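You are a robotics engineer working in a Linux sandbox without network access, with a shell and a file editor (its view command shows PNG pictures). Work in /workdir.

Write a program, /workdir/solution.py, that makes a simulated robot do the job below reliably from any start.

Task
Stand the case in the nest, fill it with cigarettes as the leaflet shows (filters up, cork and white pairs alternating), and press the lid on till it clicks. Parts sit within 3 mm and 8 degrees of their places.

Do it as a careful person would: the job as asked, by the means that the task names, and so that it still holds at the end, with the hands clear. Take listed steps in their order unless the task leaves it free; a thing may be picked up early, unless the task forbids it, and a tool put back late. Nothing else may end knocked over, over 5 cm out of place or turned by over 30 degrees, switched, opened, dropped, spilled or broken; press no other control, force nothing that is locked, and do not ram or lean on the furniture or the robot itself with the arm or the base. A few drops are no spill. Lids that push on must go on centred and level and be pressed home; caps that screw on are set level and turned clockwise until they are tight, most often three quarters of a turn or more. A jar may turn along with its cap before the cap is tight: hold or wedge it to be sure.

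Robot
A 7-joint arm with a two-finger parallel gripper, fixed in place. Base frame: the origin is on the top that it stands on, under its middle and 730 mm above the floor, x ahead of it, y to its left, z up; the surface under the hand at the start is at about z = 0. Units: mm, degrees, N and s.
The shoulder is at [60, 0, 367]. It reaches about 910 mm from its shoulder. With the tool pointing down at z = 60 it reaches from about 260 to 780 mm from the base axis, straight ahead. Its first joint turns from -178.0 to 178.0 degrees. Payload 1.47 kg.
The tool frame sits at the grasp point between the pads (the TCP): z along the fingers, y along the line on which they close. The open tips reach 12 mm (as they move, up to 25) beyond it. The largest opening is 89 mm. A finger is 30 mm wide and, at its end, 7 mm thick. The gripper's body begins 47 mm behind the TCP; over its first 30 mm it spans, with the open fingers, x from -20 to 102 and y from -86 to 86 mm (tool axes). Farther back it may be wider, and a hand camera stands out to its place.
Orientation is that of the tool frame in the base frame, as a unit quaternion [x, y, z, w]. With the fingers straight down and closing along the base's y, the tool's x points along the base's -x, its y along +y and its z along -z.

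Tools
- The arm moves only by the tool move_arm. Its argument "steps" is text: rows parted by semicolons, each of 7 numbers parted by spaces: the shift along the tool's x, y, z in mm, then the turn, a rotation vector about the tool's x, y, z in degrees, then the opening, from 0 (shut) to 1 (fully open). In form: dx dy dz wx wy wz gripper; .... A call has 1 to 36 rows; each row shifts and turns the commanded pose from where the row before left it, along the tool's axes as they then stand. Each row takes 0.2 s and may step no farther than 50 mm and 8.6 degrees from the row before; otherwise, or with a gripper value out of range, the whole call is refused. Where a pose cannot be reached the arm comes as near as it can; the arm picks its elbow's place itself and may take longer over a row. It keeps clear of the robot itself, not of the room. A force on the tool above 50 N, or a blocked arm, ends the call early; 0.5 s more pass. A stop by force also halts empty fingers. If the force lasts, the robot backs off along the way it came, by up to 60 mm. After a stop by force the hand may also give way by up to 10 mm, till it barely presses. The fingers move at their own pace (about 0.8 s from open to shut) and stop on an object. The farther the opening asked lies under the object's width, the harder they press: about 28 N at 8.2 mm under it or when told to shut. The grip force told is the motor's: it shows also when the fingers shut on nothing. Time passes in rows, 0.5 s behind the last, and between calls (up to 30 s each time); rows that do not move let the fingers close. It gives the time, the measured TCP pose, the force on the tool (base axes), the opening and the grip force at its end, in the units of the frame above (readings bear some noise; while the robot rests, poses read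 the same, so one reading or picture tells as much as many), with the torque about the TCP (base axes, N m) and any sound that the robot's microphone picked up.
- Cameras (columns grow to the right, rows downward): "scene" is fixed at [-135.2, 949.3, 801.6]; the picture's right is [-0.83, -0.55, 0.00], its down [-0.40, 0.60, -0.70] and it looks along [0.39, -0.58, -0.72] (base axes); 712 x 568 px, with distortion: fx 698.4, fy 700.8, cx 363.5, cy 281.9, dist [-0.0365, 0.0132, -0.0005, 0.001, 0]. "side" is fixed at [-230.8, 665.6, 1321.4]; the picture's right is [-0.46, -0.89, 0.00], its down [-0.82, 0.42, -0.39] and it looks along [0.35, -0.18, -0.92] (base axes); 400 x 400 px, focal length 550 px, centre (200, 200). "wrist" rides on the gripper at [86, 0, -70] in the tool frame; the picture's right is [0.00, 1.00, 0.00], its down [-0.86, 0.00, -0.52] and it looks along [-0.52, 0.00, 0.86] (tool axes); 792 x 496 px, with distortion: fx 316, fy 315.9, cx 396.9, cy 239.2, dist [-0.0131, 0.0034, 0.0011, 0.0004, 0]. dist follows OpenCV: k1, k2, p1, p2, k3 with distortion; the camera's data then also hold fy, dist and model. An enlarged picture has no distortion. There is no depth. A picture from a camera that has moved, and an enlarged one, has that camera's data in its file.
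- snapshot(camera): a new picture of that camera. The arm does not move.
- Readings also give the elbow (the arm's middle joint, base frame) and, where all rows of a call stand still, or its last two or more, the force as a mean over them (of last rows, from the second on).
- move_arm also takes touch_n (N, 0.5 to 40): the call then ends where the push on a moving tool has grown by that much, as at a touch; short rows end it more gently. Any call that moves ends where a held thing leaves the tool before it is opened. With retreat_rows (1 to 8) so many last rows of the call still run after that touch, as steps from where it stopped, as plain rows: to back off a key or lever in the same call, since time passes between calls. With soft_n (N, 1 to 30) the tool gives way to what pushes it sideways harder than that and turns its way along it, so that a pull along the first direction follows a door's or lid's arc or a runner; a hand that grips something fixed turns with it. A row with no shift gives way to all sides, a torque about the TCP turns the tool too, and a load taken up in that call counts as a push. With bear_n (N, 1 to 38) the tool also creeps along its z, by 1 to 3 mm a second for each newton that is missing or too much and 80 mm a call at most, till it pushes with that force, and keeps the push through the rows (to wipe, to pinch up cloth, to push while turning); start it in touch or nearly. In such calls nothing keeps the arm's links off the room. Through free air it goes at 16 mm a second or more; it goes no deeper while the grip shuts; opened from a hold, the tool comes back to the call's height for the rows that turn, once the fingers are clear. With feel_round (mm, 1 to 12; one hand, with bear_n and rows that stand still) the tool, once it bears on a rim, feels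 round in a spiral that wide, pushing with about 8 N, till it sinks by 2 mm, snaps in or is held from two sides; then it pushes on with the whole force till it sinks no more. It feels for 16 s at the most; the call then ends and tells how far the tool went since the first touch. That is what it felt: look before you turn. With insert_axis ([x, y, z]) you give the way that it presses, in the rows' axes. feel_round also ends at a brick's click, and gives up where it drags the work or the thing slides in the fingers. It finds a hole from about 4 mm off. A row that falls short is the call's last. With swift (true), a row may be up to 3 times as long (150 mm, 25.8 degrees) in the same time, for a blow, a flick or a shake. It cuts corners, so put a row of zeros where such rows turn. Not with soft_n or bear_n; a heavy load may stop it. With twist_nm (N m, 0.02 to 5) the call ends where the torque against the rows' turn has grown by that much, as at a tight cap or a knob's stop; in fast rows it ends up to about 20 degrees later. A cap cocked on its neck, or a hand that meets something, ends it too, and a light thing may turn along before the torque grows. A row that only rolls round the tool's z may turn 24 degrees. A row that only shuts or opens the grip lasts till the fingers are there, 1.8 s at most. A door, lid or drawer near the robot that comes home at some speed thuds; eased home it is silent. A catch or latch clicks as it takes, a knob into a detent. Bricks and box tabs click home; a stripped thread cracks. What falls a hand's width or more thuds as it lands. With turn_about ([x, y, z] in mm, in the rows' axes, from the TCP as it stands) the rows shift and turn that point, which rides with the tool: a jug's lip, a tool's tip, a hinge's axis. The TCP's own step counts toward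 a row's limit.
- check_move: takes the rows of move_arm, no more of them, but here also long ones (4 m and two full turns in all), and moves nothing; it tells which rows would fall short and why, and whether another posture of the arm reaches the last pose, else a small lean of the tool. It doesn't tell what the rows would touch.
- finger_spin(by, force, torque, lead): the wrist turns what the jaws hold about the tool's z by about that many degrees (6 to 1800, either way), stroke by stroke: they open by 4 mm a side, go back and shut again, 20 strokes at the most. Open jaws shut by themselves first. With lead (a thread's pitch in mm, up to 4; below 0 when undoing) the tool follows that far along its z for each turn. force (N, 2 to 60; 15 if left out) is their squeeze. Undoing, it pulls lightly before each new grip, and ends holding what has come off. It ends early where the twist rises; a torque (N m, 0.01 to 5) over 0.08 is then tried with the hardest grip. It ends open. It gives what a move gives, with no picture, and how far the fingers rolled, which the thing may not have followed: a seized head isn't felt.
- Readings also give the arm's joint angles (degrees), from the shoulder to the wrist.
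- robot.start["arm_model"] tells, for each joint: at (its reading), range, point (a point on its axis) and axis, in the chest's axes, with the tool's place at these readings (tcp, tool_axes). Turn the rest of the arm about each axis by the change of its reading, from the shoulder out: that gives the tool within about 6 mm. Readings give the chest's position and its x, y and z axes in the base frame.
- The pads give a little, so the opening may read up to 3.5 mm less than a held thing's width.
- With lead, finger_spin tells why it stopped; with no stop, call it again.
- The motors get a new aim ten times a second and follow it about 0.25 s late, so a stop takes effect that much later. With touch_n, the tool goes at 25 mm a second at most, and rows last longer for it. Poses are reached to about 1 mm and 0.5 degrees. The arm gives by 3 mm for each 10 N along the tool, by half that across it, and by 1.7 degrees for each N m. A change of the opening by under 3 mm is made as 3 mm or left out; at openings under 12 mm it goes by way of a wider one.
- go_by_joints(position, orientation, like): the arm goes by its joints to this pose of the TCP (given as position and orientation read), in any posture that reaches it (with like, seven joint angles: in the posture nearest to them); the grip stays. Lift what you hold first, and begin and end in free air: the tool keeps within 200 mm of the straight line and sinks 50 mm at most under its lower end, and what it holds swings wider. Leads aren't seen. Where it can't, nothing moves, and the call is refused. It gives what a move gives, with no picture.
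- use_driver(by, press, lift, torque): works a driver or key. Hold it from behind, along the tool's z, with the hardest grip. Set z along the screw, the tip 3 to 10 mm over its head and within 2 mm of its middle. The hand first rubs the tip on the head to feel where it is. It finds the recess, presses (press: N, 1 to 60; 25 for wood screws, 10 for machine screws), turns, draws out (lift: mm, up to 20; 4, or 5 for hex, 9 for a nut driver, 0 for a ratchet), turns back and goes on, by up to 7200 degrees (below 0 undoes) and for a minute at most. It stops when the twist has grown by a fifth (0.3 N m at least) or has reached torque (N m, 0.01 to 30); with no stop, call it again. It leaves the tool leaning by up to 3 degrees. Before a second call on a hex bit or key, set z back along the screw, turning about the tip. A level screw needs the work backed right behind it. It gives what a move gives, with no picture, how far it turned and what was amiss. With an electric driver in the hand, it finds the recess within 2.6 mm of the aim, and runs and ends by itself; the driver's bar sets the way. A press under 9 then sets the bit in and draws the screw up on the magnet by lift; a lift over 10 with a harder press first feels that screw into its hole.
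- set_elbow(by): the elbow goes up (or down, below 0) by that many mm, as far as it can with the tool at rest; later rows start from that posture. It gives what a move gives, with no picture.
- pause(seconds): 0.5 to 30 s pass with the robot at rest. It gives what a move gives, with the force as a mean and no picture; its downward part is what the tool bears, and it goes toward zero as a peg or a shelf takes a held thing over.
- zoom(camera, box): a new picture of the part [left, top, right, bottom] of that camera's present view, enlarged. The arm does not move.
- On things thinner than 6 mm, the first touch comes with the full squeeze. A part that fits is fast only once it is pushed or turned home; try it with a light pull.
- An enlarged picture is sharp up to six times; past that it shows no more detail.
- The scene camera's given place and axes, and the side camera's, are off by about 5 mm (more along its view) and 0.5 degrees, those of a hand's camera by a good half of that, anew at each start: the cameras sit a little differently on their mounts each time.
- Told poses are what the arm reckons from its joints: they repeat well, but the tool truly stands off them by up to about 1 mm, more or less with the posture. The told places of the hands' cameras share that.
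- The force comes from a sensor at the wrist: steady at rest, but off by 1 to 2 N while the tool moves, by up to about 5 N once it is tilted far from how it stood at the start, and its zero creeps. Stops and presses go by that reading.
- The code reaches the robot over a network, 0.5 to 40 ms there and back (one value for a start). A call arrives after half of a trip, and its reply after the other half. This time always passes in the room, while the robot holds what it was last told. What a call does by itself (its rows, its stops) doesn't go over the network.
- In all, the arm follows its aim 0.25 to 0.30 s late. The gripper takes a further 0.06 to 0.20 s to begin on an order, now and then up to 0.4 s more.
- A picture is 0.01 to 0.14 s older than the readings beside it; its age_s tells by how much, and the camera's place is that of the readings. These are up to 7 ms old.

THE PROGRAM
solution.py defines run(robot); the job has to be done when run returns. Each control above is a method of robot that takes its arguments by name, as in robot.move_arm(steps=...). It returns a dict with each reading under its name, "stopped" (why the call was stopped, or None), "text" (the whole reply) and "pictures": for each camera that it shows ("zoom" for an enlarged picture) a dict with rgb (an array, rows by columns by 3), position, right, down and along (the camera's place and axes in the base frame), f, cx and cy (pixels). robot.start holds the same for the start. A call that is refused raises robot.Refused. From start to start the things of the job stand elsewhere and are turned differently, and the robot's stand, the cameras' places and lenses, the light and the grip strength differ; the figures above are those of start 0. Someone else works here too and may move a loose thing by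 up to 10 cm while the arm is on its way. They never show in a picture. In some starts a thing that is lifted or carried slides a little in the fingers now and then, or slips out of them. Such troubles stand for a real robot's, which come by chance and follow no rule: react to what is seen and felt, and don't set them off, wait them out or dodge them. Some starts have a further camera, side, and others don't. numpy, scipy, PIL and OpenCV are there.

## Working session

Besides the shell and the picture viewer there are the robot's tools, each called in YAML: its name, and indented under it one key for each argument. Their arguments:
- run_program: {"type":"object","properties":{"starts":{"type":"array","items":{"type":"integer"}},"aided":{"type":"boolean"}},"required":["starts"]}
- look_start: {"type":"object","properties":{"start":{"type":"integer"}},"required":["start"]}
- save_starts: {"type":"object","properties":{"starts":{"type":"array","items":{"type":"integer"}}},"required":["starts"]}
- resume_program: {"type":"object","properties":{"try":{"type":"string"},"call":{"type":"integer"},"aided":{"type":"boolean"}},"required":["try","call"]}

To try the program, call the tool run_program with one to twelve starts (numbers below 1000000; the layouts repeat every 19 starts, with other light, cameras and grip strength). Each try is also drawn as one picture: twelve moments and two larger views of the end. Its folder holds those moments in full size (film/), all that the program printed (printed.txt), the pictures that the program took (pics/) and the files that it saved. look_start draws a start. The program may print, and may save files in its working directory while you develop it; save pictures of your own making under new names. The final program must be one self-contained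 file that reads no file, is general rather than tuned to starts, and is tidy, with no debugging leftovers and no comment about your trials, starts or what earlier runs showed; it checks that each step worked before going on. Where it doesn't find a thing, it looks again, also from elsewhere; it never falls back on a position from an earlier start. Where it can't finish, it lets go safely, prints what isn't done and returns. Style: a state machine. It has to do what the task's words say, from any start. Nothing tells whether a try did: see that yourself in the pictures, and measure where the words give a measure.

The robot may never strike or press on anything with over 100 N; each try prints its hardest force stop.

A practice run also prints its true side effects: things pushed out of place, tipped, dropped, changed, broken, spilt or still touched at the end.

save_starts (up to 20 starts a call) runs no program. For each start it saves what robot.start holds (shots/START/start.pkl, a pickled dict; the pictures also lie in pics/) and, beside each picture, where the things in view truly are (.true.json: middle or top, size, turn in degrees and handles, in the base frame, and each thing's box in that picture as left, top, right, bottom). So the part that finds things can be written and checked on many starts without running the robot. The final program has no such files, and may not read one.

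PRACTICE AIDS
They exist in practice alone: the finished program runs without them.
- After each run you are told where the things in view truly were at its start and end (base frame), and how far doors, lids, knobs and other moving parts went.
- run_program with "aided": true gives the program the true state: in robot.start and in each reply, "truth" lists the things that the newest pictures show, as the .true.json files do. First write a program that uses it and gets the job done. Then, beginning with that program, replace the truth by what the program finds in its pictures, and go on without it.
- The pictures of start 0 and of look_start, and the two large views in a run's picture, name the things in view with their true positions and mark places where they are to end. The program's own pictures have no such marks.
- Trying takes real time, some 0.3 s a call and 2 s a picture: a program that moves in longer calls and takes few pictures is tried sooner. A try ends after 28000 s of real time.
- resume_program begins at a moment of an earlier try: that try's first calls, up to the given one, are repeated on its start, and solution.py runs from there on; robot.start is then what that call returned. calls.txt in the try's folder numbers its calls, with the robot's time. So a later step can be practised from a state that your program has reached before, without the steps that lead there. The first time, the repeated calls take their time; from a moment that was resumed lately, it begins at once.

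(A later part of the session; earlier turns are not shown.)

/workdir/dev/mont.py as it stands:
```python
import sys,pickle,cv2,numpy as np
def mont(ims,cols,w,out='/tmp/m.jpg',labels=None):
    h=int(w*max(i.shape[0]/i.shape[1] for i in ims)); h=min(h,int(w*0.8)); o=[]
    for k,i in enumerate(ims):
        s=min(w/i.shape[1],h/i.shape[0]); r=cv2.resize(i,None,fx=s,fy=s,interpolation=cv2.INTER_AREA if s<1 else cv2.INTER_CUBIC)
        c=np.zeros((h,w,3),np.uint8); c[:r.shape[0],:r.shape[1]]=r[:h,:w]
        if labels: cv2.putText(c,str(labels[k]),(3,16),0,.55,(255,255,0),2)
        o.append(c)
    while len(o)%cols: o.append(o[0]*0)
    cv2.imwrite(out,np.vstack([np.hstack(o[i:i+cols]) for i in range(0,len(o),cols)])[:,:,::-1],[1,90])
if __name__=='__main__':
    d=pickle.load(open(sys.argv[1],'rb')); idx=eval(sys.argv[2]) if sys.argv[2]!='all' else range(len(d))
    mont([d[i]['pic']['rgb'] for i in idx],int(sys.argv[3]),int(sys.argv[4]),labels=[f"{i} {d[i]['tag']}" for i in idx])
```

```bash
cd /workdir/dev; cat p8_job.py
```

```text
# ---------------------------------------------------------------- the job

PATIENCE = 14
PRESS_FORCES = (12, 18, 24, 31, 38)


class Errand:
    """A thing that is to go to a seat: a pose in the target, or in the base frame if there is no target.

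    It is lined up at each of the heights over the seat, has to get within enough of the seat,
    and may fall by as much as drop if the fingers have no room to go lower."""

    def __init__(self, thing, target, seat, heights, enough, drop=0, sight=None):
        self.thing, self.target, self.seat, self.sight = thing, target, seat, sight
        self.heights, self.enough, self.drop = heights, enough, drop
        self.grasp, self.failures = None, 0

    @classmethod
    def aside(cls, thing, goal):
        """The errand of setting a thing down on the table, or a cigarette into a rack."""
        racked = isinstance(thing.shape, Cigarette) and tilt(goal) < 45
        return cls(thing, None, goal, [55], 22) if racked else cls(thing, None, goal, [40], 30)

    def over(self, height):
        return raised(self.target.frame @ self.seat if self.target else self.seat, height)

    def tool_over(self, height):
        return self.over(height) @ inverse(self.thing.local)

    def height(self):
        """How far the thing is over its seat."""
        return self.thing.frame[2, 3] - self.over(0)[2, 3]

    def goals(self):
        return [self.over(self.drop) @ twin for twin in self.thing.shape.twins]

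    def adopt(self, goal):
        """Of the seat's twins, settle on the one that goes with this goal."""
        self.seat = self.seat @ inverse(self.over(self.drop)) @ goal


class Job:
    """The state machine. Each state is a method that returns the next state.

    The main line is survey, calibrate, seat_case, fill, inspect, cover, press, finish. seat_case, fill and cover
    check their step; as long as it is not done they go by fetch, deliver (or shove) and carry_on.
    A setback leads to recover, and from there to park or put_down if the held thing cannot be delivered."""

    def __init__(self, robot):
        self.robot, self.arm, self.bench = robot, Arm(robot), Bench()
        self.planner = Planner(self.arm, self.bench)
        self.eyes = Eyes(robot, self.arm, self.bench, self.planner)
        self.errand, self.calibrated = None, False
        self.progress = self.tries = self.presses = 0

    def run(self):
        state = self.survey
        while state and self.tries < 2 * PATIENCE:
            try:
                state = state()
            except (Setback, self.robot.Refused) as setback:
                print(f"{state.__name__}: {setback}")
                self.tries += 1
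                state = self.recover
        self.report()

    def note_progress(self, steps):
        if steps > self.progress:
            self.progress, self.tries, self.planner.whim = steps, 0, 0

    # ---- states

    def survey(self):
        """Find all things roughly."""
        bench, eyes, scene = self.bench, self.eyes, self.eyes.lenses["scene"].frame
        watched = scene[:3, 3] - scene[:3, 2] * scene[2, 3] / scene[2, 2]
        bench.things = []
        self.arm.opening = FULL_OPENING
        self.arm.slide(UP * max(0, HIGH - self.arm.tool[2, 3]))
        views = eyes.survey(bearing(watched - self.arm.kinematics.shoulder) + 20 * np.sin(2.0 * self.tries))
        stands = find_stands(views, (*watched[:2], 800))
        if not stands:
            raise Setback("the stands are not to be found")
        middle = np.mean([frame[:2, 3] for frame in stands.values()], axis=0)
        leaflet = find_leaflet(views, (*middle, 450))
        if leaflet is None:
            raise Setback("the leaflet is not to be found")
        bench.leaflet = bench.add(LEAFLET, leaflet)
        bench.stands = [bench.add(STANDS[kind], frame) for kind, frame in stands.items()]
        bench.cigarettes = [bench.add(CIGARETTES[stand.shape.kind], stand.frame @ slot, stand)
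                            for stand in bench.stands for slot in stand.shape.slots]
        for stand in bench.stands:
            views += eyes.scan(stand.centre)
        found = []
        for shape in (NEST, CASE, LID):
            guesses = bench.suggestions(Thing(shape, None), views, (*middle, 550))
            if not guesses:
                raise Setback(f"the {shape.name} is not to be found")
            found.append(bench.add(shape, guesses[0]))
        bench.nest, bench.case, bench.lid = found
        bench.ground = Ground(views, bench.obstacles())
        return self.calibrate

    def calibrate(self):
        """Learn how the cameras sit, then measure the things that the hand will come near."""
        bench = self.bench
        self.eyes.calibrate()
        bench.case.sure = bench.lid.sure = False
        for thing in (*bench.stands, bench.lid):
            self.eyes.locate(thing)
        self.calibrated = True
        return self.seat_case

    def seat_case(self):
        bench = self.bench
        self.eyes.update(bench.nest, bench.case)
        if bench.sits(bench.case):
            return self.fill
        self.errand = Errand(bench.case, bench.nest, CASE_SEAT, [58, 33], 10)
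        return self.fetch

    def fill(self):
        bench, shoulder = self.bench, self.arm.kinematics.shoulder
        self.eyes.update(*bench.stands, *bench.cigarettes)
        filling = bench.filling()
        self.note_progress(1 + len(filling))
        empty = [cell for cell in CELLS if cell not in filling]
        if not empty:
            return self.cover if self.errand.thing is bench.lid else self.inspect
        mouths = {cell: carry(bench.case.frame @ cell_seat(*cell), UP * (CASE_HEIGHT - CASE_FLOOR + 1))
                  for cell in empty if cell[0] == empty[0][0]}
        cell = min(mouths, key=lambda cell: np.linalg.norm(mouths[cell] - shoulder))
        spare = [thing for thing in bench.cigarettes if thing.shape.kind == CELLS[cell] and thing not in filling.values()]
        spare.sort(key=lambda thing: (thing.snags, thing.base in bench.stands, np.linalg.norm(thing.centre - shoulder)))
        self.errand = Errand(spare[0], bench.case, cell_seat(*cell), [114, 76], 54, drop=41, sight=mouths[cell])
        return self.fetch

    def inspect(self):
        """Before the lid hides them: see that all cigarettes stand in their cells with their filters up."""
        self.eyes.inspect()
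        if len(self.bench.filling()) < len(CELLS):
            raise Setback("a cell lacks its cigarette")
        return self.cover

    def cover(self):
        bench = self.bench
        self.eyes.locate(bench.lid)
        if bench.sits(bench.lid) and self.presses >= (1 if self.arm.clicks else 3):
            return self.finish
        if bench.sits(bench.lid, 9.5, 8) and self.presses < 3:
            return self.press
        self.errand = Errand(bench.lid, bench.case, LID_SEAT, [80, 54], 6)
        return self.fetch

    def press(self):
        """Press on the middle of the lid with the shut fingers, harder and harder till it clicks."""
        arm, lid = self.arm, self.bench.lid
        above = carry(lid.frame, UP * LID_HEIGHT) + UP * (finger_reach(0) + 15)
        tools = [pose(hand_axes(bearing(lid.frame[:3, 0]) + angle), above) for angle in range(0, 360, 90)]
        arm.open_to(0)
        self.travel(*sorted(tools[::2], key=self.planner.strain), *tools[1::2])
        if arm.slide(-UP * 22, 2.5, touch_n=4):
            raise Setback("the fingers did not meet the lid")
        self.presses += 1
        for force in PRESS_FORCES:
            arm.follow([arm.aim] * 8, bear_n=force)
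            if arm.clicks:
                break
        arm.slide(UP * 60)
        arm.open_to(FULL_OPENING)
        return self.cover

    def finish(self):
        """Get the hand well clear."""
        self.arm.slide(UP * max(0, 300 - self.arm.tool[2, 3]))

    def carry_on(self):
        """With empty fingers: go through the steps from the first, unless too many tries have failed."""
        if self.tries > PATIENCE:
            return self.finish
        return self.seat_case if self.calibrated else self.survey

    def fetch(self):
        """Pick up the errand's thing. If no grasp serves for its seat, it is to be set down in a handier way first."""
        errand, thing = self.errand, self.errand.thing
        self.tries += 1
        plan = self.planner.choose(thing, errand.goals(), errand.sight)
        if plan:
            errand.adopt(plan[1])
        else:
            options = itertools.product((False, True), self.planner.waystations(thing))
            plan = next(filter(None, (self.planner.choose(thing, goals, skew=skew) for skew, goals in options)), None)
            if not plan:
                return self.shove
            errand = self.errand = Errand.aside(thing, plan[1])
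        errand.grasp = plan[0]
        self.pick(thing, errand.grasp)
        self.arm.clicks = self.presses = 0
        return self.deliver

    def shove(self):
        """The errand's thing cannot be taken where it lies. If it is a cigarette, push it into the open."""
        arm, thing = self.arm, self.errand.thing
        stroke = isinstance(thing.shape, Cigarette) and thing.base is None and self.planner.stroke(thing)
        if not stroke:
            thing.sure, thing.snags = False, thing.snags + 1
            raise Setback(f"the {thing.shape.name} cannot be taken")
        start, end = stroke
        arm.opening = 0
        self.travel(backed(start, APPROACH / 2))
        arm.follow(line(arm.aim, start, 5) + line(start, end, 5), touch_n=4)
        thing.frame, thing.sure = shifted(thing.frame, (arm.tool - start)[:3, 3] * (1, 1, 0)), False
        arm.slide(-arm.tool[:3, 2] * APPROACH)
        return self.carry_on

    def deliver(self):
        """Bring the held thing into its seat and let go."""
        bench, errand, thing = self.bench, self.errand, self.errand.thing
        self.lower()
        self.let_go()
        if errand.target is bench.case and isinstance(thing.shape, Cigarette):
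            thing.put(errand.over(0), bench.case)
            self.eyes.confirm(thing, np.vstack([thing.corners[1::2], bench.case.solids()[-1].corners()]), IN_A_CELL, 2)
        return self.carry_on

    def recover(self):
        """Get the hand clear and go on from what the setback has left."""
        arm, bench, errand, thing = self.arm, self.bench, self.errand, self.bench.held
        self.planner.whim += 2
        if thing and not arm.holding:
            thing.put(raised(thing.frame, -thing.corners[:, 2].min()))
            bench.held, thing.sure = None, False
        arm.slide(UP * np.clip(280 - arm.tool[2, 3], 0, 60), 15)
        if not bench.held:
            return self.carry_on
        errand.failures += 1
        if errand.target and errand.failures <= 2:
            self.eyes.update(errand.target)
            goal = self.planner.placing(errand.goals(), errand.grasp)
            if goal is not None and (errand.target is bench.nest or bench.sits(bench.case)):
                errand.adopt(goal)
                return self.deliver
        return self.park

    def park(self):
        """Set the held thing down, to begin with it anew."""
        errand, thing = self.errand, self.errand.thing
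        for goals in self.planner.waystations(thing) if errand.failures <= 4 else ():
            goal = self.planner.placing(goals, errand.grasp)
            if goal is not None:
                self.errand = Errand.aside(thing, goal)
                self.errand.grasp, self.errand.failures = errand.grasp, errand.failures
                return self.deliver
        return self.put_down

    def put_down(self):
        """Lower the held thing where it is till it touches, and let go."""
        self.arm.slide(-UP * self.bench.held.corners[:, 2].min(), 4, touch_n=3)
        self.let_go()
        return self.carry_on

    def report(self):
        """Print what is not done."""
        bench, undone = self.bench, []
        if not (self.calibrated and bench.sits(bench.case)):
            undone.append("the case is not in the nest")
        missing = len(CELLS) - (len(bench.filling()) if self.calibrated else 0)
        if missing:
            undone.append(f"{missing} of the cells have no cigarette of their kind")
        if not (self.calibrated and bench.sits(bench.lid) and self.arm.clicks):
            undone.append("the lid has not clicked home")
        print("Not done: " + "; ".join(undone) if undone else "Done: the case is filled and shut.")

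    # ---- handling

    def travel(self, *goals):
        """Go to the first of the goals to which there is a free way."""
        if not self.planner.go(goals):
            self.planner.go_home()
            if not self.planner.go(goals):
                raise Setback("there is no free way")

    def pick(self, thing, grasp):
        arm, bench, shape, rise = self.arm, self.bench, thing.shape, thing.rise
        arm.opening = grasp.opening
        self.travel(backed(thing.frame @ grasp.tool, APPROACH))
        self.eyes.confirm(thing, thing.corners, IN_THE_RACK if thing.base in bench.stands else JUST_SEEN, 4)
        tool = thing.frame @ grasp.tool
        lined_up, near = backed(tool, APPROACH - 12), backed(tool, 3)
        arm.follow(line(arm.aim, lined_up, 5) + line(lined_up, near, 5), touch_n=5)
        arrived = gap(arm.tool, near)[0] < 2.5 and arm.move(tool)
        if not (arrived and arm.grip(grasp.width, shape.squeeze)):
            thing.sure = False
            self.withdraw(grasp)
            raise Setback(f"the fingers {'missed' if arrived else 'met something on their way to'} the {shape.name}")
        across = arm.tool[:3, 1]
        thing.put(shifted(tool, across * (across @ (arm.tool - tool)[:3, 3])) @ inverse(grasp.held), arm)
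        bench.held = thing
        if not arm.slide(UP * rise, 15):
            raise Setback(f"the {shape.name} does not come free")

    def lower(self):
        """Line the held thing up over its seat, and lower it till it touches or the fingers have no more room."""
        arm, errand = self.arm, self.errand
        self.travel(errand.tool_over(errand.heights[0]))
        for offset in (0, 1.8, -1.8, 3.2, -3.2):
            for height in errand.heights[-1 if offset else 0:]:
                self.line_up(height)
            boxes, balls = self.bench.obstacles(), sweep_balls(errand.grasp.opening, errand.grasp.width)
            ends = range(-1, errand.drop + 1, 2)
            end = next((end for end in ends if room([errand.tool_over(end)], balls, boxes) > 4), ends[-1])
            aside = offset * level(bearing(np.cross(arm.tool[:3, 1], UP)))
            start, inside, last = (shifted(errand.tool_over(z), aside) for z in (height, height - 16, end))
            arm.follow([start] + line(start, inside, 2) + line(inside, last, 5), touch_n=4)
            if errand.thing is self.bench.lid and errand.enough <= errand.height() < 16:
                self.feel_way()
            if errand.height() < errand.enough:
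                return
            arm.slide(UP * (start[2, 3] - arm.tool[2, 3]), 10)
        raise Setback(f"the {errand.thing.shape.name} does not go in")

    def feel_way(self):
        """The lid rests on the case's collar: feel round till it sinks over it."""
        self.arm.follow([self.arm.aim] * 2, bear_n=9, feel_round=4, insert_axis=(-self.arm.tool[2, :3]).tolist())

    def line_up(self, height):
        """Bring the held thing to that height over its seat, and look till it is seen to be there."""
        arm, errand = self.arm, self.errand
        for _ in range(4):
            expected = errand.tool_over(height)
            free = arm.move(expected, 5, touch_n=3)
            if not free:
                arm.slide(UP * 10)
            if not self.eyes.compare(errand.target) and errand.target:
                raise Setback(f"the {errand.thing.shape.name} cannot be made out in the fingers")
            if free and gap(expected, errand.tool_over(height))[0] < 3:
                arm.move(errand.tool_over(height))
                return
        raise Setback(f"the {errand.thing.shape.name} cannot be lined up")

    def let_go(self):
        thing, self.bench.held = self.bench.held, None
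        thing.put(thing.frame)
        thing.sure = False
        self.withdraw(self.errand.grasp)

    def withdraw(self, grasp):
        self.arm.open_to(grasp.opening)
        self.arm.slide(-self.arm.tool[:3, 2] * APPROACH)


def run(robot):
    Job(robot).run()
```

```bash
cd /workdir/dev; cat p5_bench.py
```

```text
# ---------------------------------------------------------------- the bench


class Thing:
    """A thing of the job, with its pose as last seen; sure is cleared when that pose is in doubt.

    It moves along with its base, which is the thing that it stands in, or the arm.
    snags counts the times that no way was found to take it."""

    def __init__(self, shape, frame, base=None):
        self.shape, self.sure, self.snags = shape, True, 0
        self.put(frame, base)

    def put(self, frame, base=None):
        self.base = base
        self.frame = frame

    @property
    def frame(self):
        return self.base.frame @ self.local if self.base else self.local

    @frame.setter
    def frame(self, frame):
        self.local = inverse(self.base.frame) @ frame if self.base else frame

    @property
    def centre(self):
        return self.shape.centre(self.frame)

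    @property
    def corners(self):
        return carry(self.frame, self.shape.corners)

    @property
    def rise(self):
        """How far it has to be lifted to come free."""
        rim = self.base.corners[:, 2].max() if isinstance(self.base, Thing) else 0
        return max(50, rim + 15 - self.corners[:, 2].min())

    def solids(self):
        return self.shape.solids(self.frame)

    def rides(self, other):
        return self.base is other or (isinstance(self.base, Thing) and self.base.rides(other))


class Ground:
    """A map of the table top: how far round each spot it is bare, and how high other things are heaped."""

    def __init__(self, views, known):
        ticks = np.arange(-950, 951, 10.0)
        self.grid = np.stack(np.meshgrid(ticks, ticks, [0.0], indexing="ij"), -1)[:, :, 0]
        witnesses = votes = 0
        for view in views:
            shown = view.shows(self.grid, blinds=[box.grown(6) for box in known])
            witnesses, votes = witnesses + shown, votes + shown * (view.sample("table", view.project(self.grid)) > 0)
        self.bare = 10 * cv2.distanceTransform(np.uint8(votes > 0), cv2.DIST_L2, 3)
        heaped = cv2.morphologyEx(np.uint8((witnesses > 0) & (votes == 0)), cv2.MORPH_OPEN, np.ones((3, 3)))
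        self.heap = np.minimum(20 * cv2.distanceTransform(heaped, cv2.DIST_L2, 3), 55)

    def depth(self, points):
        """How deep the points reach into a heap."""
        cells = np.clip(np.round((points[:, :2] + 950) / 10).astype(int), 0, len(self.heap) - 1)
        return max(0, (self.heap[cells[:, 0], cells[:, 1]] - points[:, 2]).max())


class Bench:
    """All that is known about the things round the robot, and which of them is in the fingers."""

    def __init__(self):
        self.things, self.cigarettes, self.stands = [], [], []
        self.leaflet = self.nest = self.case = self.lid = self.ground = self.held = None

    def add(self, shape, frame, base=None):
        self.things.append(Thing(shape, frame, base))
        return self.things[-1]

    def pack(self, thing):
        """The thing with all that moves along with it."""
        return [other for other in self.things if thing and (other is thing or other.rides(thing))]

    def bulk(self, thing):
        """The blocks of the thing's pack, in its own frame."""
        return [box.at(inverse(thing.frame)) for other in self.pack(thing) for box in other.solids()]

    def obstacles(self, *ignored):
        standing = [thing for thing in self.things if thing.sure or not isinstance(thing.shape, Cigarette)]
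        ignored = [*ignored, *self.pack(self.held)]
        return ROBOT_STAND + [box for thing in standing if thing not in ignored for box in thing.solids()]

    def screens(self):
        """The blocks that are tall enough to hide a thing altogether."""
        return ROBOT_STAND + [box.grown(12) for box in self.leaflet.solids()]

    def rivals(self, thing):
        """The other things that are known for sure and that might be taken for this one."""
        return [other for other in self.things
                if other is not thing and other.sure and other.shape.telltale == thing.shape.telltale and other is not self.leaflet]

    def suggestions(self, thing, views, area):
        """Rough poses for a thing that is sought, leaving out what is known to be something else."""
        masks = [box.grown(3) for other in self.rivals(thing) for box in other.solids()]
        if not isinstance(thing.shape, Cigarette):
            return suggest(thing.shape, [view.without(masks) for view in views], area, self.screens())
        views = [view.without(masks + self.leaflet.solids()[:1]) for view in views]
        found = [fit for fit in stick_candidates(thing.shape, views, area, self.screens()) if self.admits(thing, fit[0])]
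        return distinct(thing.shape, found, views, 0.3)

    def seats(self, thing):
        """The free places that the thing can sit in, each as the thing that has it and as a pose."""
        seats = {CASE: [(self.nest, CASE_SEAT)], LID: [(self.case, LID_SEAT)]}.get(thing.shape, [])
        if isinstance(thing.shape, Cigarette):
            seats = [(self.case, cell_seat(*cell)) for cell in CELLS]
            seats += [(stand, slot) for stand in self.stands for slot in stand.shape.slots]
        seats = [(base, base.frame @ seat) for base, seat in seats]
        return [(base, seat) for base, seat in seats
                if all(gap(seat, other.frame)[0] > 6 for other in self.rivals(thing))]

    def seats_near(self, thing):
        return [seat for _, seat in self.seats(thing) if np.linalg.norm(seat[:2, 3] - thing.centre[:2]) < 70]

    def settle(self, thing, frame):
        """Note where a thing has been seen, and with that what it sits in."""
        thing.put(frame)
        thing.sure = True
        for base, seat in self.seats(thing):
            if enters(frame, seat):
                thing.put(frame, base)
        if thing is self.case and self.sits(thing):
            thing.frame = levelled(frame, CASE_HEIGHT)

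    def admits(self, thing, frame):
        """Whether the thing can be in that pose: it may stand in a seat, but it cannot lie inside anything else."""
        holders = [base for base, seat in self.seats(thing)
                   if any(enters(frame @ end, seat) for end in (np.eye(4), END_FOR_END))]
        nested = self.pack(thing) + [other for other, holder in itertools.product(self.things, holders)
                                     if other is holder or holder.rides(other)]
        others = [other for other in self.things if other.sure and other not in nested]
        if isinstance(thing.shape, Cigarette):
            axis = carry(frame, STATIONS[:, None] * UP)
            solids = ROBOT_STAND + [box for other in others for box in other.solids()]
            return all(box.distance(axis).min() > -7 and box.distance(axis).mean() > 3 for box in solids)
        solids = [box for other in others if other not in self.cigarettes for box in other.solids()]
        return all(box.distance(thing.shape.centre(frame)) > 6 for box in solids)

    def sits(self, thing, within=5, slant=5):
        """Whether the case or the lid is in its seat, less than within above it and leaning by less than slant."""
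        errors = [seat_error(thing.frame, seat) for base, seat in self.seats(thing) if base is thing.base]
        return any(above < within and leaning < slant for _, above, leaning in errors)

    def filling(self):
        """The cigarettes that are down in a cell of their kind, by cell."""
        inside = [thing for thing in self.cigarettes if thing.sure and thing.base is self.case]
        return {cell: thing for thing, (cell, kind) in itertools.product(inside, CELLS.items())
                if thing.shape.kind == kind and np.all(seat_error(thing.local, cell_seat(*cell))[:2] < np.array([5, 3.5]))}

    def free_spots(self, shoulder, thing, count=3):
        """Bare places within easy reach where the thing can be set down."""
        grid = self.ground.grid.reshape(-1, 3)
        radius = np.linalg.norm(grid[:, :2] - shoulder[:2], axis=1)
        grid, radius, bare = (values[(radius > 330) & (radius < 640)] for values in (grid, radius, self.ground.bare.ravel()))
        spare = np.min([box.distance(grid) for box in self.obstacles(thing)] + [bare + 10], axis=0)
        worth = np.minimum(spare, 120) - 0.2 * np.abs(radius - 480) - 0.03 * np.linalg.norm(grid - self.nest.centre, axis=1)
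        worth[spare < thing.shape.radius + 12] = -np.inf
        spots = []
        while len(spots) < count and worth.max() > -np.inf:
            spots.append(grid[worth.argmax()])
            worth[np.linalg.norm(grid - spots[-1], axis=1) < 80] = -np.inf
        return spots


def seat_error(frame, seat):
    """How far a pose is from a seat: sideways, upwards, and in the angle of its upright axis."""
    frame = inverse(seat) @ frame
    return np.hypot(*frame[:2, 3]), frame[2, 3], tilt(frame)


def enters(frame, seat):
    """Whether a thing in that pose is in the seat, be it only part of the way."""
    aside, above, leaning = seat_error(frame, seat)
    return aside < 5 and -5 < above < 28 and leaning < 12


def around(place, by):
    return [place + by * np.array(corner) for corner in itertools.product((-1, 1), repeat=2)]


def find_stands(views, area):
    """The poses of the two stands, by kind; empty where they are not both seen."""
    places = likely_places(views, "wood", 15, 150, area, 4)
    found = [[search(shape, views, around(place, 20), 14, keep=2)[0] for place in places] for shape in STANDS.values()]
    pairs = [pair for pair in itertools.product(*found) if gap(pair[0][0], pair[1][0])[0] > 150]
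    best = max(pairs, key=lambda pair: pair[0][1] + pair[1][1], default=())
    stands = {kind: frame for kind, (frame, _) in zip(STANDS, best) if paint_match(STANDS[kind], frame, views) > 0.42}
    return stands if len(stands) == len(STANDS) else {}


def identify_stand(shape, guess, slots, views):
    """The pose of a stand near the guess, made exact by the cigarettes that it has in these slots."""
    def judge(frames):
        return sum(score(CIGARETTES[shape.kind], frames @ slot, views) for slot in slots)

    frame = shape.nearest_twin(search(shape, views, [guess[:2, 3]], 10, keep=2)[0][0], guess)
    return polish(shape, frame, judge, (5, 5, 0, 0, 0, 2), count=200)[0] if slots else frame


def find_leaflet(views, area):
    places = [near for place in likely_places(views, "paper", 100, 250, area, 2) for near in around(place, 45)]
    found = [frame for frame, _ in search(LEAFLET, views, places, 28, keep=3) if paint_match(LEAFLET, frame, views) > 0.45]
    return found[0] if found else None


def distinct(shape, found, views, least):
    """Of scored poses, the best one at each place, if it matches the views that well; the best come first."""
    kept = []
    for frame, _ in sorted(found, key=lambda result: -result[1]):
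        apart = all(np.linalg.norm(shape.centre(frame) - shape.centre(other)) > 25 for other in kept)
        if apart and match(shape, frame, views) > least:
            kept.append(frame)
    return kept


def suggest(shape, views, area, blinds):
    """Rough poses of a loose thing, one for each place where the views may show it."""
    paint, height, size = shape.telltale
    places = likely_places(views, paint, height, size, area, 8, blinds)
    found = [search(shape, views, around(place, 20) if size > 120 else [place], 11, shape.floors, keep=1)[0] for place in places]
    return distinct(shape, found, views, 0.15)


def stick_candidates(shape, views, area, blinds):
    """Scored poses of a cigarette that may lie or lean anywhere, on the table or on another thing."""
    return [search_stick(shape, views, np.r_[place, height], 5)
            for height, count in ((4, 8), (15, 4), (30, 3), (50, 2), (90, 2), (118, 1))
            for place in likely_places(views, "streak", height, 22, area, count, blinds)]
```

```bash
cd /workdir/dev; cat p6_planner.py
```

```text
# ---------------------------------------------------------------- planning

APPROACH, HOVER, TALLEST, HIGH = 55.0, 70.0, 112.0, 400.0
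FREE_AZIMUTHS = (-120, 100)


def clearance(balls, boxes, enough=25.0, floor=0.0):
    """The least distance from the balls to the blocks and the table, counted up to enough."""
    bottoms = balls[:, 2] - balls[:, 3]
    least = min(enough, bottoms.min() - floor)
    low, high = (balls[:, :3] - balls[:, 3:]).min(0) - enough, (balls[:, :3] + balls[:, 3:]).max(0) + enough
    for box in boxes:
        if (box.bounds[0] < high).all() and (box.bounds[1] > low).all():
            near = balls[bottoms < box.bounds[1][2] + enough]
            least = min(least, (box.distance(near[:, :3]) - near[:, 3]).min())
    return least


def room(poses, balls, boxes, **limits):
    """The least clearance of balls that ride on the tool, over all these poses of it."""
    return min(clearance(carry_balls(tool, balls), boxes, **limits) for tool in poses)


@functools.cache
def sweep_balls(opening, width=None):
    """The room that the hand needs to come in open, and then to shut on that width."""
    hand = hand_balls(opening)
    shut = [skin_balls(finger_boxes(width), 7, 0)] if width else []
    return np.vstack([hand, hand - (0, 0, APPROACH / 2, 0), *shut])


class Planner:
    """Chooses grasps and ways that the arm can reach and that touch nothing."""

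    def __init__(self, arm, bench):
        self.arm, self.bench, self.kinematics = arm, bench, arm.kinematics
        self.random = np.random.default_rng(0)
        self.whim = 0.0

    def load(self, thing, grip):
        return carry_balls(grip, skin_balls(self.bench.bulk(thing), 7, 0))

    def posture_at(self, tool, boxes):
        """The plain posture for a pose; None if there is none, or if the arm is not clear in it."""
        joints = self.kinematics.plain_posture(tool)
        return None if joints is None or clearance(self.kinematics.links(joints), boxes) < 12 else joints

    def posture_along(self, poses, joints, boxes):
        """The joint angles at the end of the poses; None if the arm cannot follow them or is not clear."""
        least = min(12, clearance(self.kinematics.links(joints), boxes) - 3)
        for frame in poses:
            joints = self.kinematics.solve(frame, joints)
            if joints is None or clearance(self.kinematics.links(joints), boxes) < least:
                return None
        return joints

    def way(self, start, joints, goal, balls, boxes, spare=1.0):
        """Poses from start to goal, up, round and down; or None."""
        def free(poses, floor=0.0):
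            return room(poses, balls, boxes, floor=floor)

        def climbs(frame, height):
            """Up to two free ways up from the pose: plumb, slanting inwards or outwards, or back along the fingers."""
            if height <= frame[2, 3]:
                return [[frame]]
            out, least = level(bearing(frame[:3, 3] - self.kinematics.shoulder)), min(8, free([frame]) - 0.5)
            slants = (UP, UP - 0.6 * out, UP + 0.6 * out, frame[:3, 2] / min(frame[2, 2], -0.6))
            lines = ([frame] + line(frame, shifted(frame, (height - frame[2, 3]) * slant)) for slant in slants)
            ways = (poses for poses in lines
                    if free(poses[-1:], TALLEST) >= 18 and free(poses) >= least and self.posture_at(poses[-1], boxes) is not None)
            return list(itertools.islice(ways, 2))

        if free([goal]) < spare:
            return None
        for height in (0, 190, 240, 290, 350, 420):
            ups = climbs(start, height)
            for up, down in itertools.product(ups, climbs(goal, height) if ups else ()):
                across = self.kinematics.swing(up[-1], down[-1])
                poses = up[1:] + across + down[-2::-1]
                if free(up[-1:] + across, TALLEST * (len(across) > 2)) >= 18 and self.posture_along(poses, joints, boxes) is not None:
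                    return poses
        return None

    def route(self, goal, spare=1.0, opening=None):
        """A way from where the tool is to the goal, for the hand and what it holds; or None."""
        bench, arm = self.bench, self.arm
        balls = hand_balls(arm.opening if opening is None else opening)
        if bench.held:
            balls = np.vstack([balls, self.load(bench.held, bench.held.local)])
        return self.way(arm.aim, arm.joints, goal, balls, bench.obstacles(), spare)

    def strain(self, tools):
        """For many tool poses at once: how awkward each is for the arm; infinite if out of the question."""
        lean = np.degrees(np.arccos(np.clip(-tools[..., 2, 2], -1, 1)))
        wrist = tools[..., :3, 3] - 300 * tools[..., :3, 2] - self.kinematics.shoulder
        stretch = np.linalg.norm(wrist, axis=-1)
        roll = np.abs(wrap(np.degrees(np.arctan2(wrist[..., 1], wrist[..., 0])
                                      - np.arctan2(tools[..., 0, 1], -tools[..., 1, 1]))))
        cost = lean / 10 + np.maximum(stretch - 660, 0) / 10 + np.maximum(300 - stretch, 0) / 15
        cost += roll / 150 + np.maximum(roll - 130, 0) / 8
        return np.where((lean < 68) & (stretch > 170) & (stretch < 750) & (roll < 170), cost, np.inf)

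    def stance(self, tool, grasp, rise, boxes):
        """What it costs to stand at a grasp, back off from it and rise, with the joint angles; or None."""
        sweep = carry_balls(tool, sweep_balls(grasp.opening, grasp.width))
        spare = clearance(sweep, boxes, enough=10)
        joints = self.posture_at(tool, boxes) if spare > 0.6 else None
        if joints is None or any(self.posture_along(line(tool, end), joints, boxes) is None
                                 for end in (backed(tool, APPROACH), raised(tool, rise))):
            return None
        return 10 - spare + self.bench.ground.depth(sweep) / 3, joints

    def choose(self, thing, goals, sight=None, skew=False):
        """The best grasp that serves both where the thing is and at one of the goals, with that goal; or None.

        sight is a point that the hand's camera should see on the way down. skew allows grasps that tip the thing."""
        grasps = [grasp for grasp in thing.shape.grasps if skew or not grasp.skew]
        bulk, boxes = self.bench.bulk(thing), self.bench.obstacles(*self.bench.pack(thing))
        picks, holds = thing.frame @ [grasp.tool for grasp in grasps], np.array([grasp.held for grasp in grasps])
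        costs = self.strain(picks) - [grasp.worth for grasp in grasps] + self.whim * self.random.random(len(grasps))
        usable = np.flatnonzero(costs < np.inf)
        costs = costs[usable] + self.strain(np.array(goals)[:, None] @ holds[usable])

        @functools.cache
        def picking(k):
            own = room([grasps[k].tool], sweep_balls(grasps[k].opening), bulk, floor=-np.inf)
            return self.stance(picks[k], grasps[k], thing.rise, boxes) if own > 2.5 else None

        @functools.cache
        def reachable(k):
            return bool(self.route(backed(picks[k], APPROACH), opening=grasps[k].opening))

        best, lowest, trials, hopeless = None, np.inf, 0, set()
        for g, n in zip(*np.unravel_index(np.argsort(costs, axis=None), costs.shape)):
            k = usable[n]
            if costs[g, n] >= lowest or trials > (100 if best else 1500):
                break
            kind = (g, holds[k, :3, :3].tobytes())
            if kind in hopeless or not picking(k) or costs[g, n] + picking(k)[0] >= lowest:
                continue
            trials += 1
            tool = goals[g] @ holds[k]
            placing = self.stance(tool, grasps[k], HOVER, boxes)
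            if placing:
                eye = carry(raised(tool, HOVER / 2), CAMERA_MOUNT[:3, 3])
                blind = sight is not None and any(box.hides(eye, sight[None])[0] for box in boxes)
                cost = costs[g, n] + picking(k)[0] + placing[0] + 4 * blind
                if cost >= lowest:
                    continue
                balls = np.vstack([hand_balls(grasps[k].width), self.load(thing, inverse(holds[k]))])
                if reachable(k) and self.way(raised(picks[k], thing.rise), picking(k)[1], raised(tool, HOVER), balls, boxes):
                    best, lowest = (grasps[k], goals[g]), cost
                else:
                    hopeless.add(kind)
                    trials += 30
        return best

    def placing(self, goals, grasp):
        """The best of the goals that the held thing can be brought to; or None."""
        tools = np.array(goals) @ inverse(self.bench.held.local)
        costs = self.strain(tools)
        for k in np.argsort(costs)[:np.isfinite(costs).sum()]:
            if self.stance(tools[k], grasp, HOVER, self.bench.obstacles()) and self.route(raised(tools[k], HOVER)):
                return goals[k]
        return None

    def waystations(self, thing):
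        """Lists of poses where the thing can be set down to be taken anew, the more useful list first."""
        shape, shoulder = thing.shape, self.kinematics.shoulder
        spots = self.bench.free_spots(shoulder, thing)
        if isinstance(shape, Cigarette):
            twins = shape.twins[::2]
            standing = [seat @ twin for base, seat in self.bench.seats(thing) for twin in twins if base in self.bench.stands]
        else:
            twins = shape.twins
            standing = [shape.resting(np.eye(4), *spot[:2], yaw) for spot in spots for yaw in range(0, 360, 30)]
        lying = [shape.resting(pose(turn([90, 0, 0])) @ twin, *spot[:2], bearing(spot - shoulder) + yaw, 0.7)
                 for spot in spots for twin in twins for yaw in (60, 90, 120, 240, 270, 300)]
        filled = len(self.bench.pack(thing)) > 1
        return [goals for goals in (standing, [] if filled else lying) if goals]

    def stroke(self, thing):
        """Two tool poses between which the shut fingers push a cigarette lengthwise till an end lies open; or None."""
        boxes, options = self.bench.obstacles(thing), []
        for tail in carry(thing.frame, [UP * 0, UP * CIGARETTE_LENGTH]):
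            heading = bearing(thing.centre - tail)
            ahead, left = level(heading), level(heading + 90)
            track = tail + ahead * np.arange(CIGARETTE_LENGTH + 10, 260, 5)[:, None]
            spare = np.min([box.distance(track) for box in boxes], axis=0)
            steps = next((k for k in range(4, len(track)) if spare[:k].min() > 0 and spare[k - 4:k].min() > 15), None)
            if steps is None:
                continue
            radius = np.linalg.norm((track[steps] - self.kinematics.shoulder)[:2])
            cost = steps / 4 + abs(radius - 480) / 50 + self.bench.ground.depth(track[:steps])
            leans = (0, -15, 15, -30, 30, -45, 45)
            for swivel, drag, roll, aside in itertools.product(range(0, 360, 90), leans, leans, (0, -0.6, 0.6, -0.9, 0.9)):
                axes = turn(left * drag) @ turn(ahead * roll) @ hand_axes(heading + swivel)
                length, width, height = np.abs(np.array([ahead, left, UP]) @ axes[:, :2]) @ (15, 7)
                tips = tail - (length + 5) * ahead + aside * width * left + (height - 1.5) * UP
                start = pose(axes, tips - axes[:, 2] * finger_reach(0))
                if block(30, 14, 0, finger_reach(0)).at(start).distance(tail - ahead * np.arange(40)[:, None]).min() < 1:
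                    end = shifted(start, ahead * (20 + 5 * steps))
                    options.append((cost + self.strain(start) + 2 * abs(aside) - min(drag, 0) / 5, start, end))
        for cost, start, end in sorted(options, key=lambda option: option[0]):
            poses = [backed(start, APPROACH / 2), start, *line(start, end, 15)]
            if cost < np.inf and room(poses, hand_balls(0), boxes) > 2:
                joints = self.posture_at(start, boxes)
                if joints is not None and self.posture_along(poses, joints, boxes) is not None and self.route(poses[0], opening=0):
                    return start, end
        return None

    def viewpoints(self, target, distance, turns, pitch=0):
        """For each turn away from straight out: tool poses from which the hand's camera sees the target."""
        azimuth = bearing(target - self.kinematics.shoulder)
        aside = CAMERA_MOUNT[0, 3] - 0.34 * (distance - CAMERA_MOUNT[2, 3])
        for angle in turns:
            leaning = [turn(level(azimuth - 90) * lean) @ hand_axes(azimuth + angle, pitch) for lean in (0, 15, 30, 45, -20)]
            tools = [pose(axes, target - axes @ (aside, 0, distance)) for axes in leaning]
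            yield [tool for tool in tools if not any(box.hides(carry(tool, CAMERA_MOUNT[:3, 3]), target[None])[0]
                                                     for box in self.bench.screens())]

    def straighten(self):
        """The elbow drifts aside as the tool moves. Set it right by the joints, where the empty hand has room for that."""
        arm, boxes = self.arm, self.bench.obstacles()
        plain = self.posture_at(arm.aim, boxes)
        if self.bench.held or (plain is not None and abs(plain[2] - arm.joints[2]) < 35):
            return
        balls = hand_balls(arm.opening)
        least = min(8, room([arm.aim], balls, boxes) - 0.5)
        for lift in (line(arm.aim, raised(arm.aim, rise)) for rise in (0, 70, 150)):
            joints, plain = self.posture_along(lift, arm.joints, boxes), self.posture_at(lift[-1], boxes)
            if joints is None or plain is None or room(lift, balls, boxes) < least:
                continue
            sway = [self.kinematics.forward(angles)[0] for angles in np.linspace(joints, plain, 12)]
            if room(sway, balls, boxes, enough=45) > 40:
                if arm.follow(lift):
                    arm.untwist(lift[-1], plain)
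                return

    def go(self, goals, spare=1.0):
        """Move the tool by a free way to the first goal that has one, and that much room to spare; False if none has."""
        self.straighten()
        route = next(filter(None, (self.route(goal, spare) for goal in goals)), None)
        if route and not self.arm.follow(route):
            raise Setback("the arm was stopped on its way")
        return bool(route)

    def go_home(self, azimuth=None):
        """Rise above everything and take up the plain posture."""
        arm, shoulder = self.arm, self.kinematics.shoulder
        out = arm.tool[:3, 3] - shoulder
        azimuth = np.clip(bearing(out) if azimuth is None else azimuth, *FREE_AZIMUTHS)
        homes = [pose(hand_axes(azimuth, 28), np.r_[shoulder[:2], HIGH] + level(azimuth) * radius) for radius in (400, 470, 540)]
        if not self.go(homes):
            arm.slide(UP * max(0, HIGH - arm.tool[2, 3]) - level(bearing(out)) * max(0, np.hypot(*out[:2]) - 600), 40)
            arm.untwist(homes[0], self.kinematics.plain_posture(homes[0]))
```

```bash
cd /workdir; grep -n -B9 -A6 "PRINT deliver" runs/025_start93/log.txt | cut -c1-220; echo ------; grep -n -B7 -A5 "PRINT deliver" runs/025_start94/log.txt | cut -c1-220; cat dev/v2.py
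```

```text
96-[194]   scene case q0.81
97-[194]   held(2) white cigarette [248.5 420.6 184.2] tilt 0.2 moved [0.6 0.2 1.3] 0.2deg q0.90 m0.57 
98-[197]   target case [253.6 407.2  50.8] tilt 0.0 moved [-0.1  0.1 -0.3] 0.0deg q0.87 m0.69 
99-[198]   scene case q0.88
100-[198]   held(2) white cigarette [248.3 420.  152.7] tilt 0.1 moved [0.3 0.2 8. ] 0.2deg q0.68 m0.48 
101-[200]   target case [253.7 406.9  50.8] tilt 0.0 moved [ 0.1 -0.3 -0. ] 0.0deg q0.86 m0.76 
102-[201]   scene case q0.92
103-[201]   held(2) white cigarette [249.1 420.5 157.7] tilt 1.8 moved [ 0.7 -0.  12.8] 1.7deg q0.43 m0.62 
104-[201]   heldfree white cigarette [248.5 419.5 144.7] tilt 4.2 moved [ 0.1 -1.  -0.1] 4.4deg q0.52 m0.41 
105:[201] PRINT deliver: the white cigarette cannot be made out in the fingers
106-[205]   target case [253.3 407.9  51. ] tilt 0.0 moved [-0.4  1.   0.2] 0.0deg q0.79 m0.66 
107-[206]   scene case q0.81
108-[206]   held(2) white cigarette [248.  420.1 175.2] tilt 0.5 moved [-0.2 -0.1 -7.7] 0.3deg q0.72 m0.50 
109-[208]   target case [253.4 407.2  51.2] tilt 0.0 moved [ 0.1 -0.7  0.2] 0.0deg q0.79 m0.63 
110-[209]   scene case q0.83
111-[209]   held(2) white cigarette [247.4 420.9 183.3] tilt 0.1 moved [ 0.1 -0.  -0. ] 0.3deg q0.90 m0.51 
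------
98-[196]   held(2) white cigarette [325.1 394.3 126.2] tilt 16.0 moved [  0.1   0.  -18.8] 16.1deg q0.31 m0.80 
99-[196]   heldfree white cigarette [324.5 393.8 145.6] tilt 2.3 moved [-0.5 -0.5  0.6] 6.6deg q0.92 m0.42 
100-[198]   REPLY move_arm stopped in row 7: touch [324.0, 392.9, 192.1] | None [-0.8, -0.1, 0.2] 7.5
101-[202]   target case [336.2 385.6  51.1] tilt 0.0 moved [ 0.1  0.2 -0. ] 0.2deg q0.82 m0.86 
102-[203]   scene case q0.88
103-[203]   held(2) white cigarette [325.  393.6 125. ] tilt 14.1 moved [ -0.   -0.1 -20.6] 13.8deg q0.28 m0.83 
104-[203]   heldfree white cigarette [324.9 393.8 126. ] tilt 10.6 moved [ -0.2   0.1 -19.6] 10.3deg q0.41 m0.74 
105:[203] PRINT deliver: the white cigarette cannot be made out in the fingers
106-[207]   target case [336.4 385.5  51. ] tilt 0.0 moved [ 0.2 -0.  -0.1] 0.1deg q0.75 m0.74 
107-[208]   scene case q0.89
108-[208]   held(2) white cigarette [325.3 394.6 182.4] tilt 1.8 moved [ 0.2  0.4 -0.6] 1.8deg q0.89 m0.38 
109-[211]   target case [336.3 385.6  51. ] tilt 0.0 moved [-0.1  0.  -0. ] 0.1deg q0.84 m0.83 
110-[212]   scene case q0.88
111-[212]   held(2) white cigarette [324.1 394.  121. ] tilt 14.1 moved [ -0.9  -1.1 -24.1] 14.1deg q0.28 m0.81 
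112-[212]   heldfree white cigarette [323.3 393.  126.4] tilt 16.3 moved [ -1.7  -2.1 -18.8] 16.3deg q0.31 m0.77 
113:[212] PRINT deliver: the white cigarette cannot be made out in the fingers
114-[216]   target case [336.3 385.5  51. ] tilt 0.0 moved [ 0. -0. -0.] 0.1deg q0.75 m0.80 
115-[217]   scene case q0.89
116-[217]   held(2) white cigarette [325.2 394.8 183.3] tilt 0.3 moved [0.  0.1 0. ] 0.1deg q0.92 m0.47 
117-[220]   target case [336.1 385.6  50.9] tilt 0.0 moved [-0.2  0.1 -0.1] 0.2deg q0.85 m0.80 
118-[221]   scene case q0.87
"""lid over case with both fits: python v2.py RUN '[calls]'"""
import sys
from sn import *
from mont import mont
run,calls=sys.argv[1],eval(sys.argv[2]); ims=[]; lab=[]; tgt=None
for call,tag,a in snaps(run,lambda c,t,n:c in calls or c+1 in calls):
    if tag=='target': tgt=(a[0],a[-1][0])
    if tag.startswith('held(') and call in calls:
        for v in a[2]: ims.append(draw(v,[(a[0],a[-1][0]),tgt])); lab.append(call)
mont(ims,int(sys.argv[3]),int(sys.argv[4]),labels=lab)
```

```bash
cd /workdir/dev; cat sn.py z_dev.py | head -150; python v2.py 025_start94 '[196,203,212]' 2 600
```

```text
"""load saved fits: snaps(run) -> list of (call, tag, args), truth(run,call)"""
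import pickle,functools,cv2,numpy as np
from rp import folder,records
import lib
from lib import *
np.set_printoptions(linewidth=200,precision=1,suppress=True)
SH={s.name:s for s in (CASE,LID,NEST,*STANDS.values(),*CIGARETTES.values())}
@functools.lru_cache(2)
def recs(run): return records(run,decode=False)
def unpack(x,run,cams):
    if isinstance(x,list): return [unpack(y,run,cams) for y in x]
    if isinstance(x,tuple) and x and isinstance(x[0],str):
        if x[0]=='box': return Box(*x[1:])
        if x[0]=='shape': return SH[x[1]]
        p=dict(list(recs(run)[x[1]][2]['pictures'].values())[0]); p['rgb']=cv2.imdecode(p['rgb'],1)
        c=cams.setdefault(x[2],Camera()); c.offset,c.table=x[3],x[4]
        v=View(p,c,unpack(x[5],run,cams)); v.index,v.name=x[1],x[2]; return v
    return x
def snaps(run,want=lambda call,tag,name:True):
    with open(folder(run)+'/snaps.pkl','rb') as f:
        while True:
            try: call,tag,a=pickle.load(f)
            except EOFError: return
            if want(call,tag,a[0][1]): yield call,tag,unpack(a,run,{})
def truth(run,call,shape):
    key={'case':'cigarette case','lid':'case lid','nest':'packing nest'}.get(shape.name,shape.name.replace(' stand',' tip stand').replace(' cig','-tipped cig'))
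    for _,_,r in recs(run)[call::-1]:
        T=r.get('truth')
        if T is not None:
            c=[t for t in (T['things'] if isinstance(T,dict) else T) if t['name']==key and 'centre' in t]
            if c: return c
    return []
def err(run,call,shape,f):
    c=truth(run,call,shape)
    if not c: return np.full(3,np.nan),np.nan
    t=min(c,key=lambda t:np.linalg.norm(shape.centre(f)-t['centre'])); return shape.centre(f)-t['centre'],t['tilt']
def draw(v,items):
    im=v.rgb.copy(); im[~v.known]=im[~v.known]//2+np.uint8([40,0,40])
    for sh,fr in items:
        own,_=sh.outline(carry(inverse(fr),v.frame[:3,3]),False); P=carry(fr,own); ok=np.ones(len(P),bool)
        for b in sh.solids(fr): ok&=~b.hides(v.frame[:3,3],P,.8)
        for p in v.project(P[ok]):
            if abs(p).max()<3000: cv2.circle(im,tuple(int(c*16) for c in p),24,(255,0,0),-1,16,4)
    return im


# ================= DEV ONLY
import pickle, time, builtins, traceback
np.set_printoptions(linewidth=200,precision=1,suppress=True)
LOG=[]; REC=[]; CTX={}
def log(*a):
    LOG.append(f"[{len(REC)-1}] "+' '.join(str(x) for x in a))
    if not CTX.get('replay'): open('log.txt','a').write(LOG[-1]+'\n')
def keep(n,k,r):
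    REC.append(n)
    if 'truth' in r: CTX['truth']=r['truth']
    if not CTX.get('replay'):
        with open('rec.pkl','ab') as f: pickle.dump((n,k,{**r,'pictures':{a:{**p,'rgb':cv2.imencode('.png',p['rgb'])[1]} for a,p in (r.get('pictures') or {}).items()}}),f)
DROPS={}   # name -> (chance per carry, most)
def sabotage(k):
    job=CTX.get('job'); held=job and job.arm.holding and job.bench.held
    if not held or set(k)!={'steps'}: return False
    name=held.shape.name.split()[-1]; p,most=DROPS.get(name,(0,0)); rows=k['steps'].split('; ')
    rnd=CTX.setdefault('rnd',np.random.default_rng(int(job.robot.start['pictures']['scene']['rgb'].sum())))
    if len(rows)<4 or CTX.get(name,0)>=most or rnd.random()>p/2: return False
    CTX[name]=CTX.get(name,0)+1; g=float(rows[0].split()[-1]); r=int(rnd.integers(2,len(rows)+1))
    k['steps']='; '.join(rows[:min(r,28)]+[f'0 0 0 0 0 0 {min(1,g+0.2):.3f}']*5+[f'0 0 0 0 0 0 {g:.3f}']*3)
    return True
class Rec:
    def __init__(s,robot): s.r=robot; s.start=robot.start; s.Refused=robot.Refused; keep('start',{},robot.start)
    def __getattr__(s,n):
        def f(**k):
            drop=n=='move_arm' and sabotage(k)
            try:
                r=getattr(s.r,n)(**k)
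                if drop: r={**r,'stopped':'DELIBERATE DROP'}
            except s.Refused as e: keep(n,k,{'refused':str(e)}); log('REFUSED',n,e); raise
            keep(n,k,r)
            if r.get('stopped') or r.get('heard'): log('  REPLY',n,(r['stopped'] or '').replace('the force on the tool changed by as much as was asked','touch').split('; the commanded')[0][:160],r.get('position'),'|',r.get('heard'), r.get('contact_force'),r.get('width'))
            return r
        return f
def truth_err(shape,frame):
    T=CTX.get('truth')
    if T is None: return ''
    T=T['things'] if isinstance(T,dict) else T
    key={'case':'cigarette case','lid':'case lid','nest':'packing nest'}.get(shape.name,shape.name.replace(' stand',' tip stand').replace(' cig','-tipped cig'))
    c=[t for t in T if t['name']==key and 'centre' in t]
    if not c: return ''
    t=min(c,key=lambda t:np.linalg.norm(shape.centre(frame)-t['centre']))
    return f"err {shape.centre(frame)-t['centre']} tilt {t['tilt']}"
def spy(cls,name,after):
    old=getattr(cls,name)
    def f(self,*a,**k):
        t0=time.process_time(); r=old(self,*a,**k); after(self,r,time.process_time()-t0,*a,**k); return r
    f.__name__=name; setattr(cls,name,f)
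def desc(tag,shape,prior,fit,views,others):
    f,q=fit
    log(tag,shape.name,shape.centre(f),f'tilt {tilt(f):.1f} moved',shape.centre(f)-shape.centre(prior),f'{gap(shape.nearest_twin(f,prior),prior)[1]:.1f}deg q{q:.2f} m{match(shape,f,views,others):.2f}',truth_err(shape,f))
def pack(x):
    if isinstance(x,View): return ('view',x.index,x.name,x.camera.offset.copy(),x.camera.table,pack(x.blinds))
    if isinstance(x,Box): return ('box',x.low,x.high,x.frame)
    if isinstance(x,Shape): return ('shape',x.name)
    if isinstance(x,list): return [pack(y) for y in x]
    return x
def snap(tag,*a):
    if CTX.get('replay') and not CTX.get('snapto'): return
    with open(CTX.get('snapto','snaps.pkl'),'ab') as f: pickle.dump((len(REC)-1,tag.strip(),[pack(x) for x in a]),f)
_view=Eyes.view
def view(s,name,picture):
    v=_view(s,name,picture); v.index,v.name=len(REC)-1,name; return v
Eyes.view=view
_sug=Bench.suggestions
def suggestions(s,thing,views,area):
    r=_sug(s,thing,views,area); snap('suggest',thing.shape,views,area,[b for o in s.rivals(thing) for b in o.solids()],s.screens(),r); return r
Bench.suggestions=suggestions
_refine=refine
def refine(shape,frame,views,doubt,hunt,others,about=None,wobble=0):
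    r=_refine(shape,frame,views,doubt,hunt,others,about,wobble)
    tag={IN_THE_FINGERS:f'  held({len(views)})',IN_A_CELL:'incell',IN_THE_RACK:'racked',IN_THE_NEST:'  target',ON_THE_TABLE:'  target',JUST_SEEN:'confirm',FREE:'  heldfree'}.get(doubt)
    if tag: desc(tag,shape,frame,r,views,others); snap(tag,shape,frame,views,doubt,hunt,others,about,r)
    return r
_ident=identify
def identify(shape,guess,views,others,admits,seats=()):
    r=_ident(shape,guess,views,others,admits,seats); desc('identify',shape,guess,r,views,others); snap('identify',shape,guess,views,others,r); return r
_ids=identify_stick
def identify_stick(shape,guess,views,others):
    r=_ids(shape,guess,views,others); desc('idstick',shape,guess,r,views,others); snap('idstick',shape,guess,views,others,r); return r
_idst=identify_stand
def identify_stand(shape,guess,slots,views):
    r=_idst(shape,guess,slots,views); desc('idstand',shape,guess,(r,0),views,()); return r
_fit=fit_edges
def fit_edges(shape,frame,views,doubt,hunt,others=(),about=None,camera=None,wobble=0):
    r=_fit(shape,frame,views,doubt,hunt,others,about,camera,wobble)
    if camera and len(views)==1: log('  scene',shape.name,f'q{r[1]:.2f}')
    return r
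_fc=fit_camera
def fit_camera(shape,place,views):
    r=_fc(shape,place,views); camera=views[0].camera
    desc('calib',shape,r[0],r,views,()); snap('calib',shape,r[0],views,r); log('  cam',camera.offset[:3,3],np.round(turn_vector(camera.offset[:3,:3])*10))
    return r
def _ch(s,r,t,thing,goals,sight=None,skew=False):
    if not r: return log('choose',thing.shape.name,len(goals),'NONE',f'{t:.1f}s')
    a,b=thing.frame@r[0].tool,r[1]@r[0].held
    log('choose',thing.shape.name,len(goals),f'w{r[0].width:.0f}/{r[0].opening:.0f} skew {gap(r[0].tool,r[0].held)[1]:.0f} lean {180-tilt(a):.0f}/{180-tilt(b):.0f} head {bearing(a[:3,0]):.0f}/{bearing(b[:3,0]):.0f} to',r[1][:3,3],f'{t:.1f}s')
spy(Planner,'choose',_ch)
spy(Bench,'suggestions',lambda s,r,t,thing,v,a:log('suggest',thing.shape.name,*[thing.shape.centre(f).round() for f in r[:4]],f'{t:.1f}s',truth_err(thing.shape,r[0]) if r else ''))
spy(Planner,'stroke',lambda s,r,t,thing:log('stroke',r and (r[0][:3,3],r[1][:3,3],round(180-tilt(r[0]))),f'{t:.1f}s'))
spy(Eyes,'inspect',lambda s,r,t:log('inspect',len(s.bench.filling()),f'{t:.1f}s'))
spy(Arm,'untwist',lambda s,r,t,*a:log('untwist',s.joints))
spy(Job,'feel_way',lambda s,r,t:log('felt',s.arm.tool[2,3]-s.errand.tool_over(0)[2,3]))
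```

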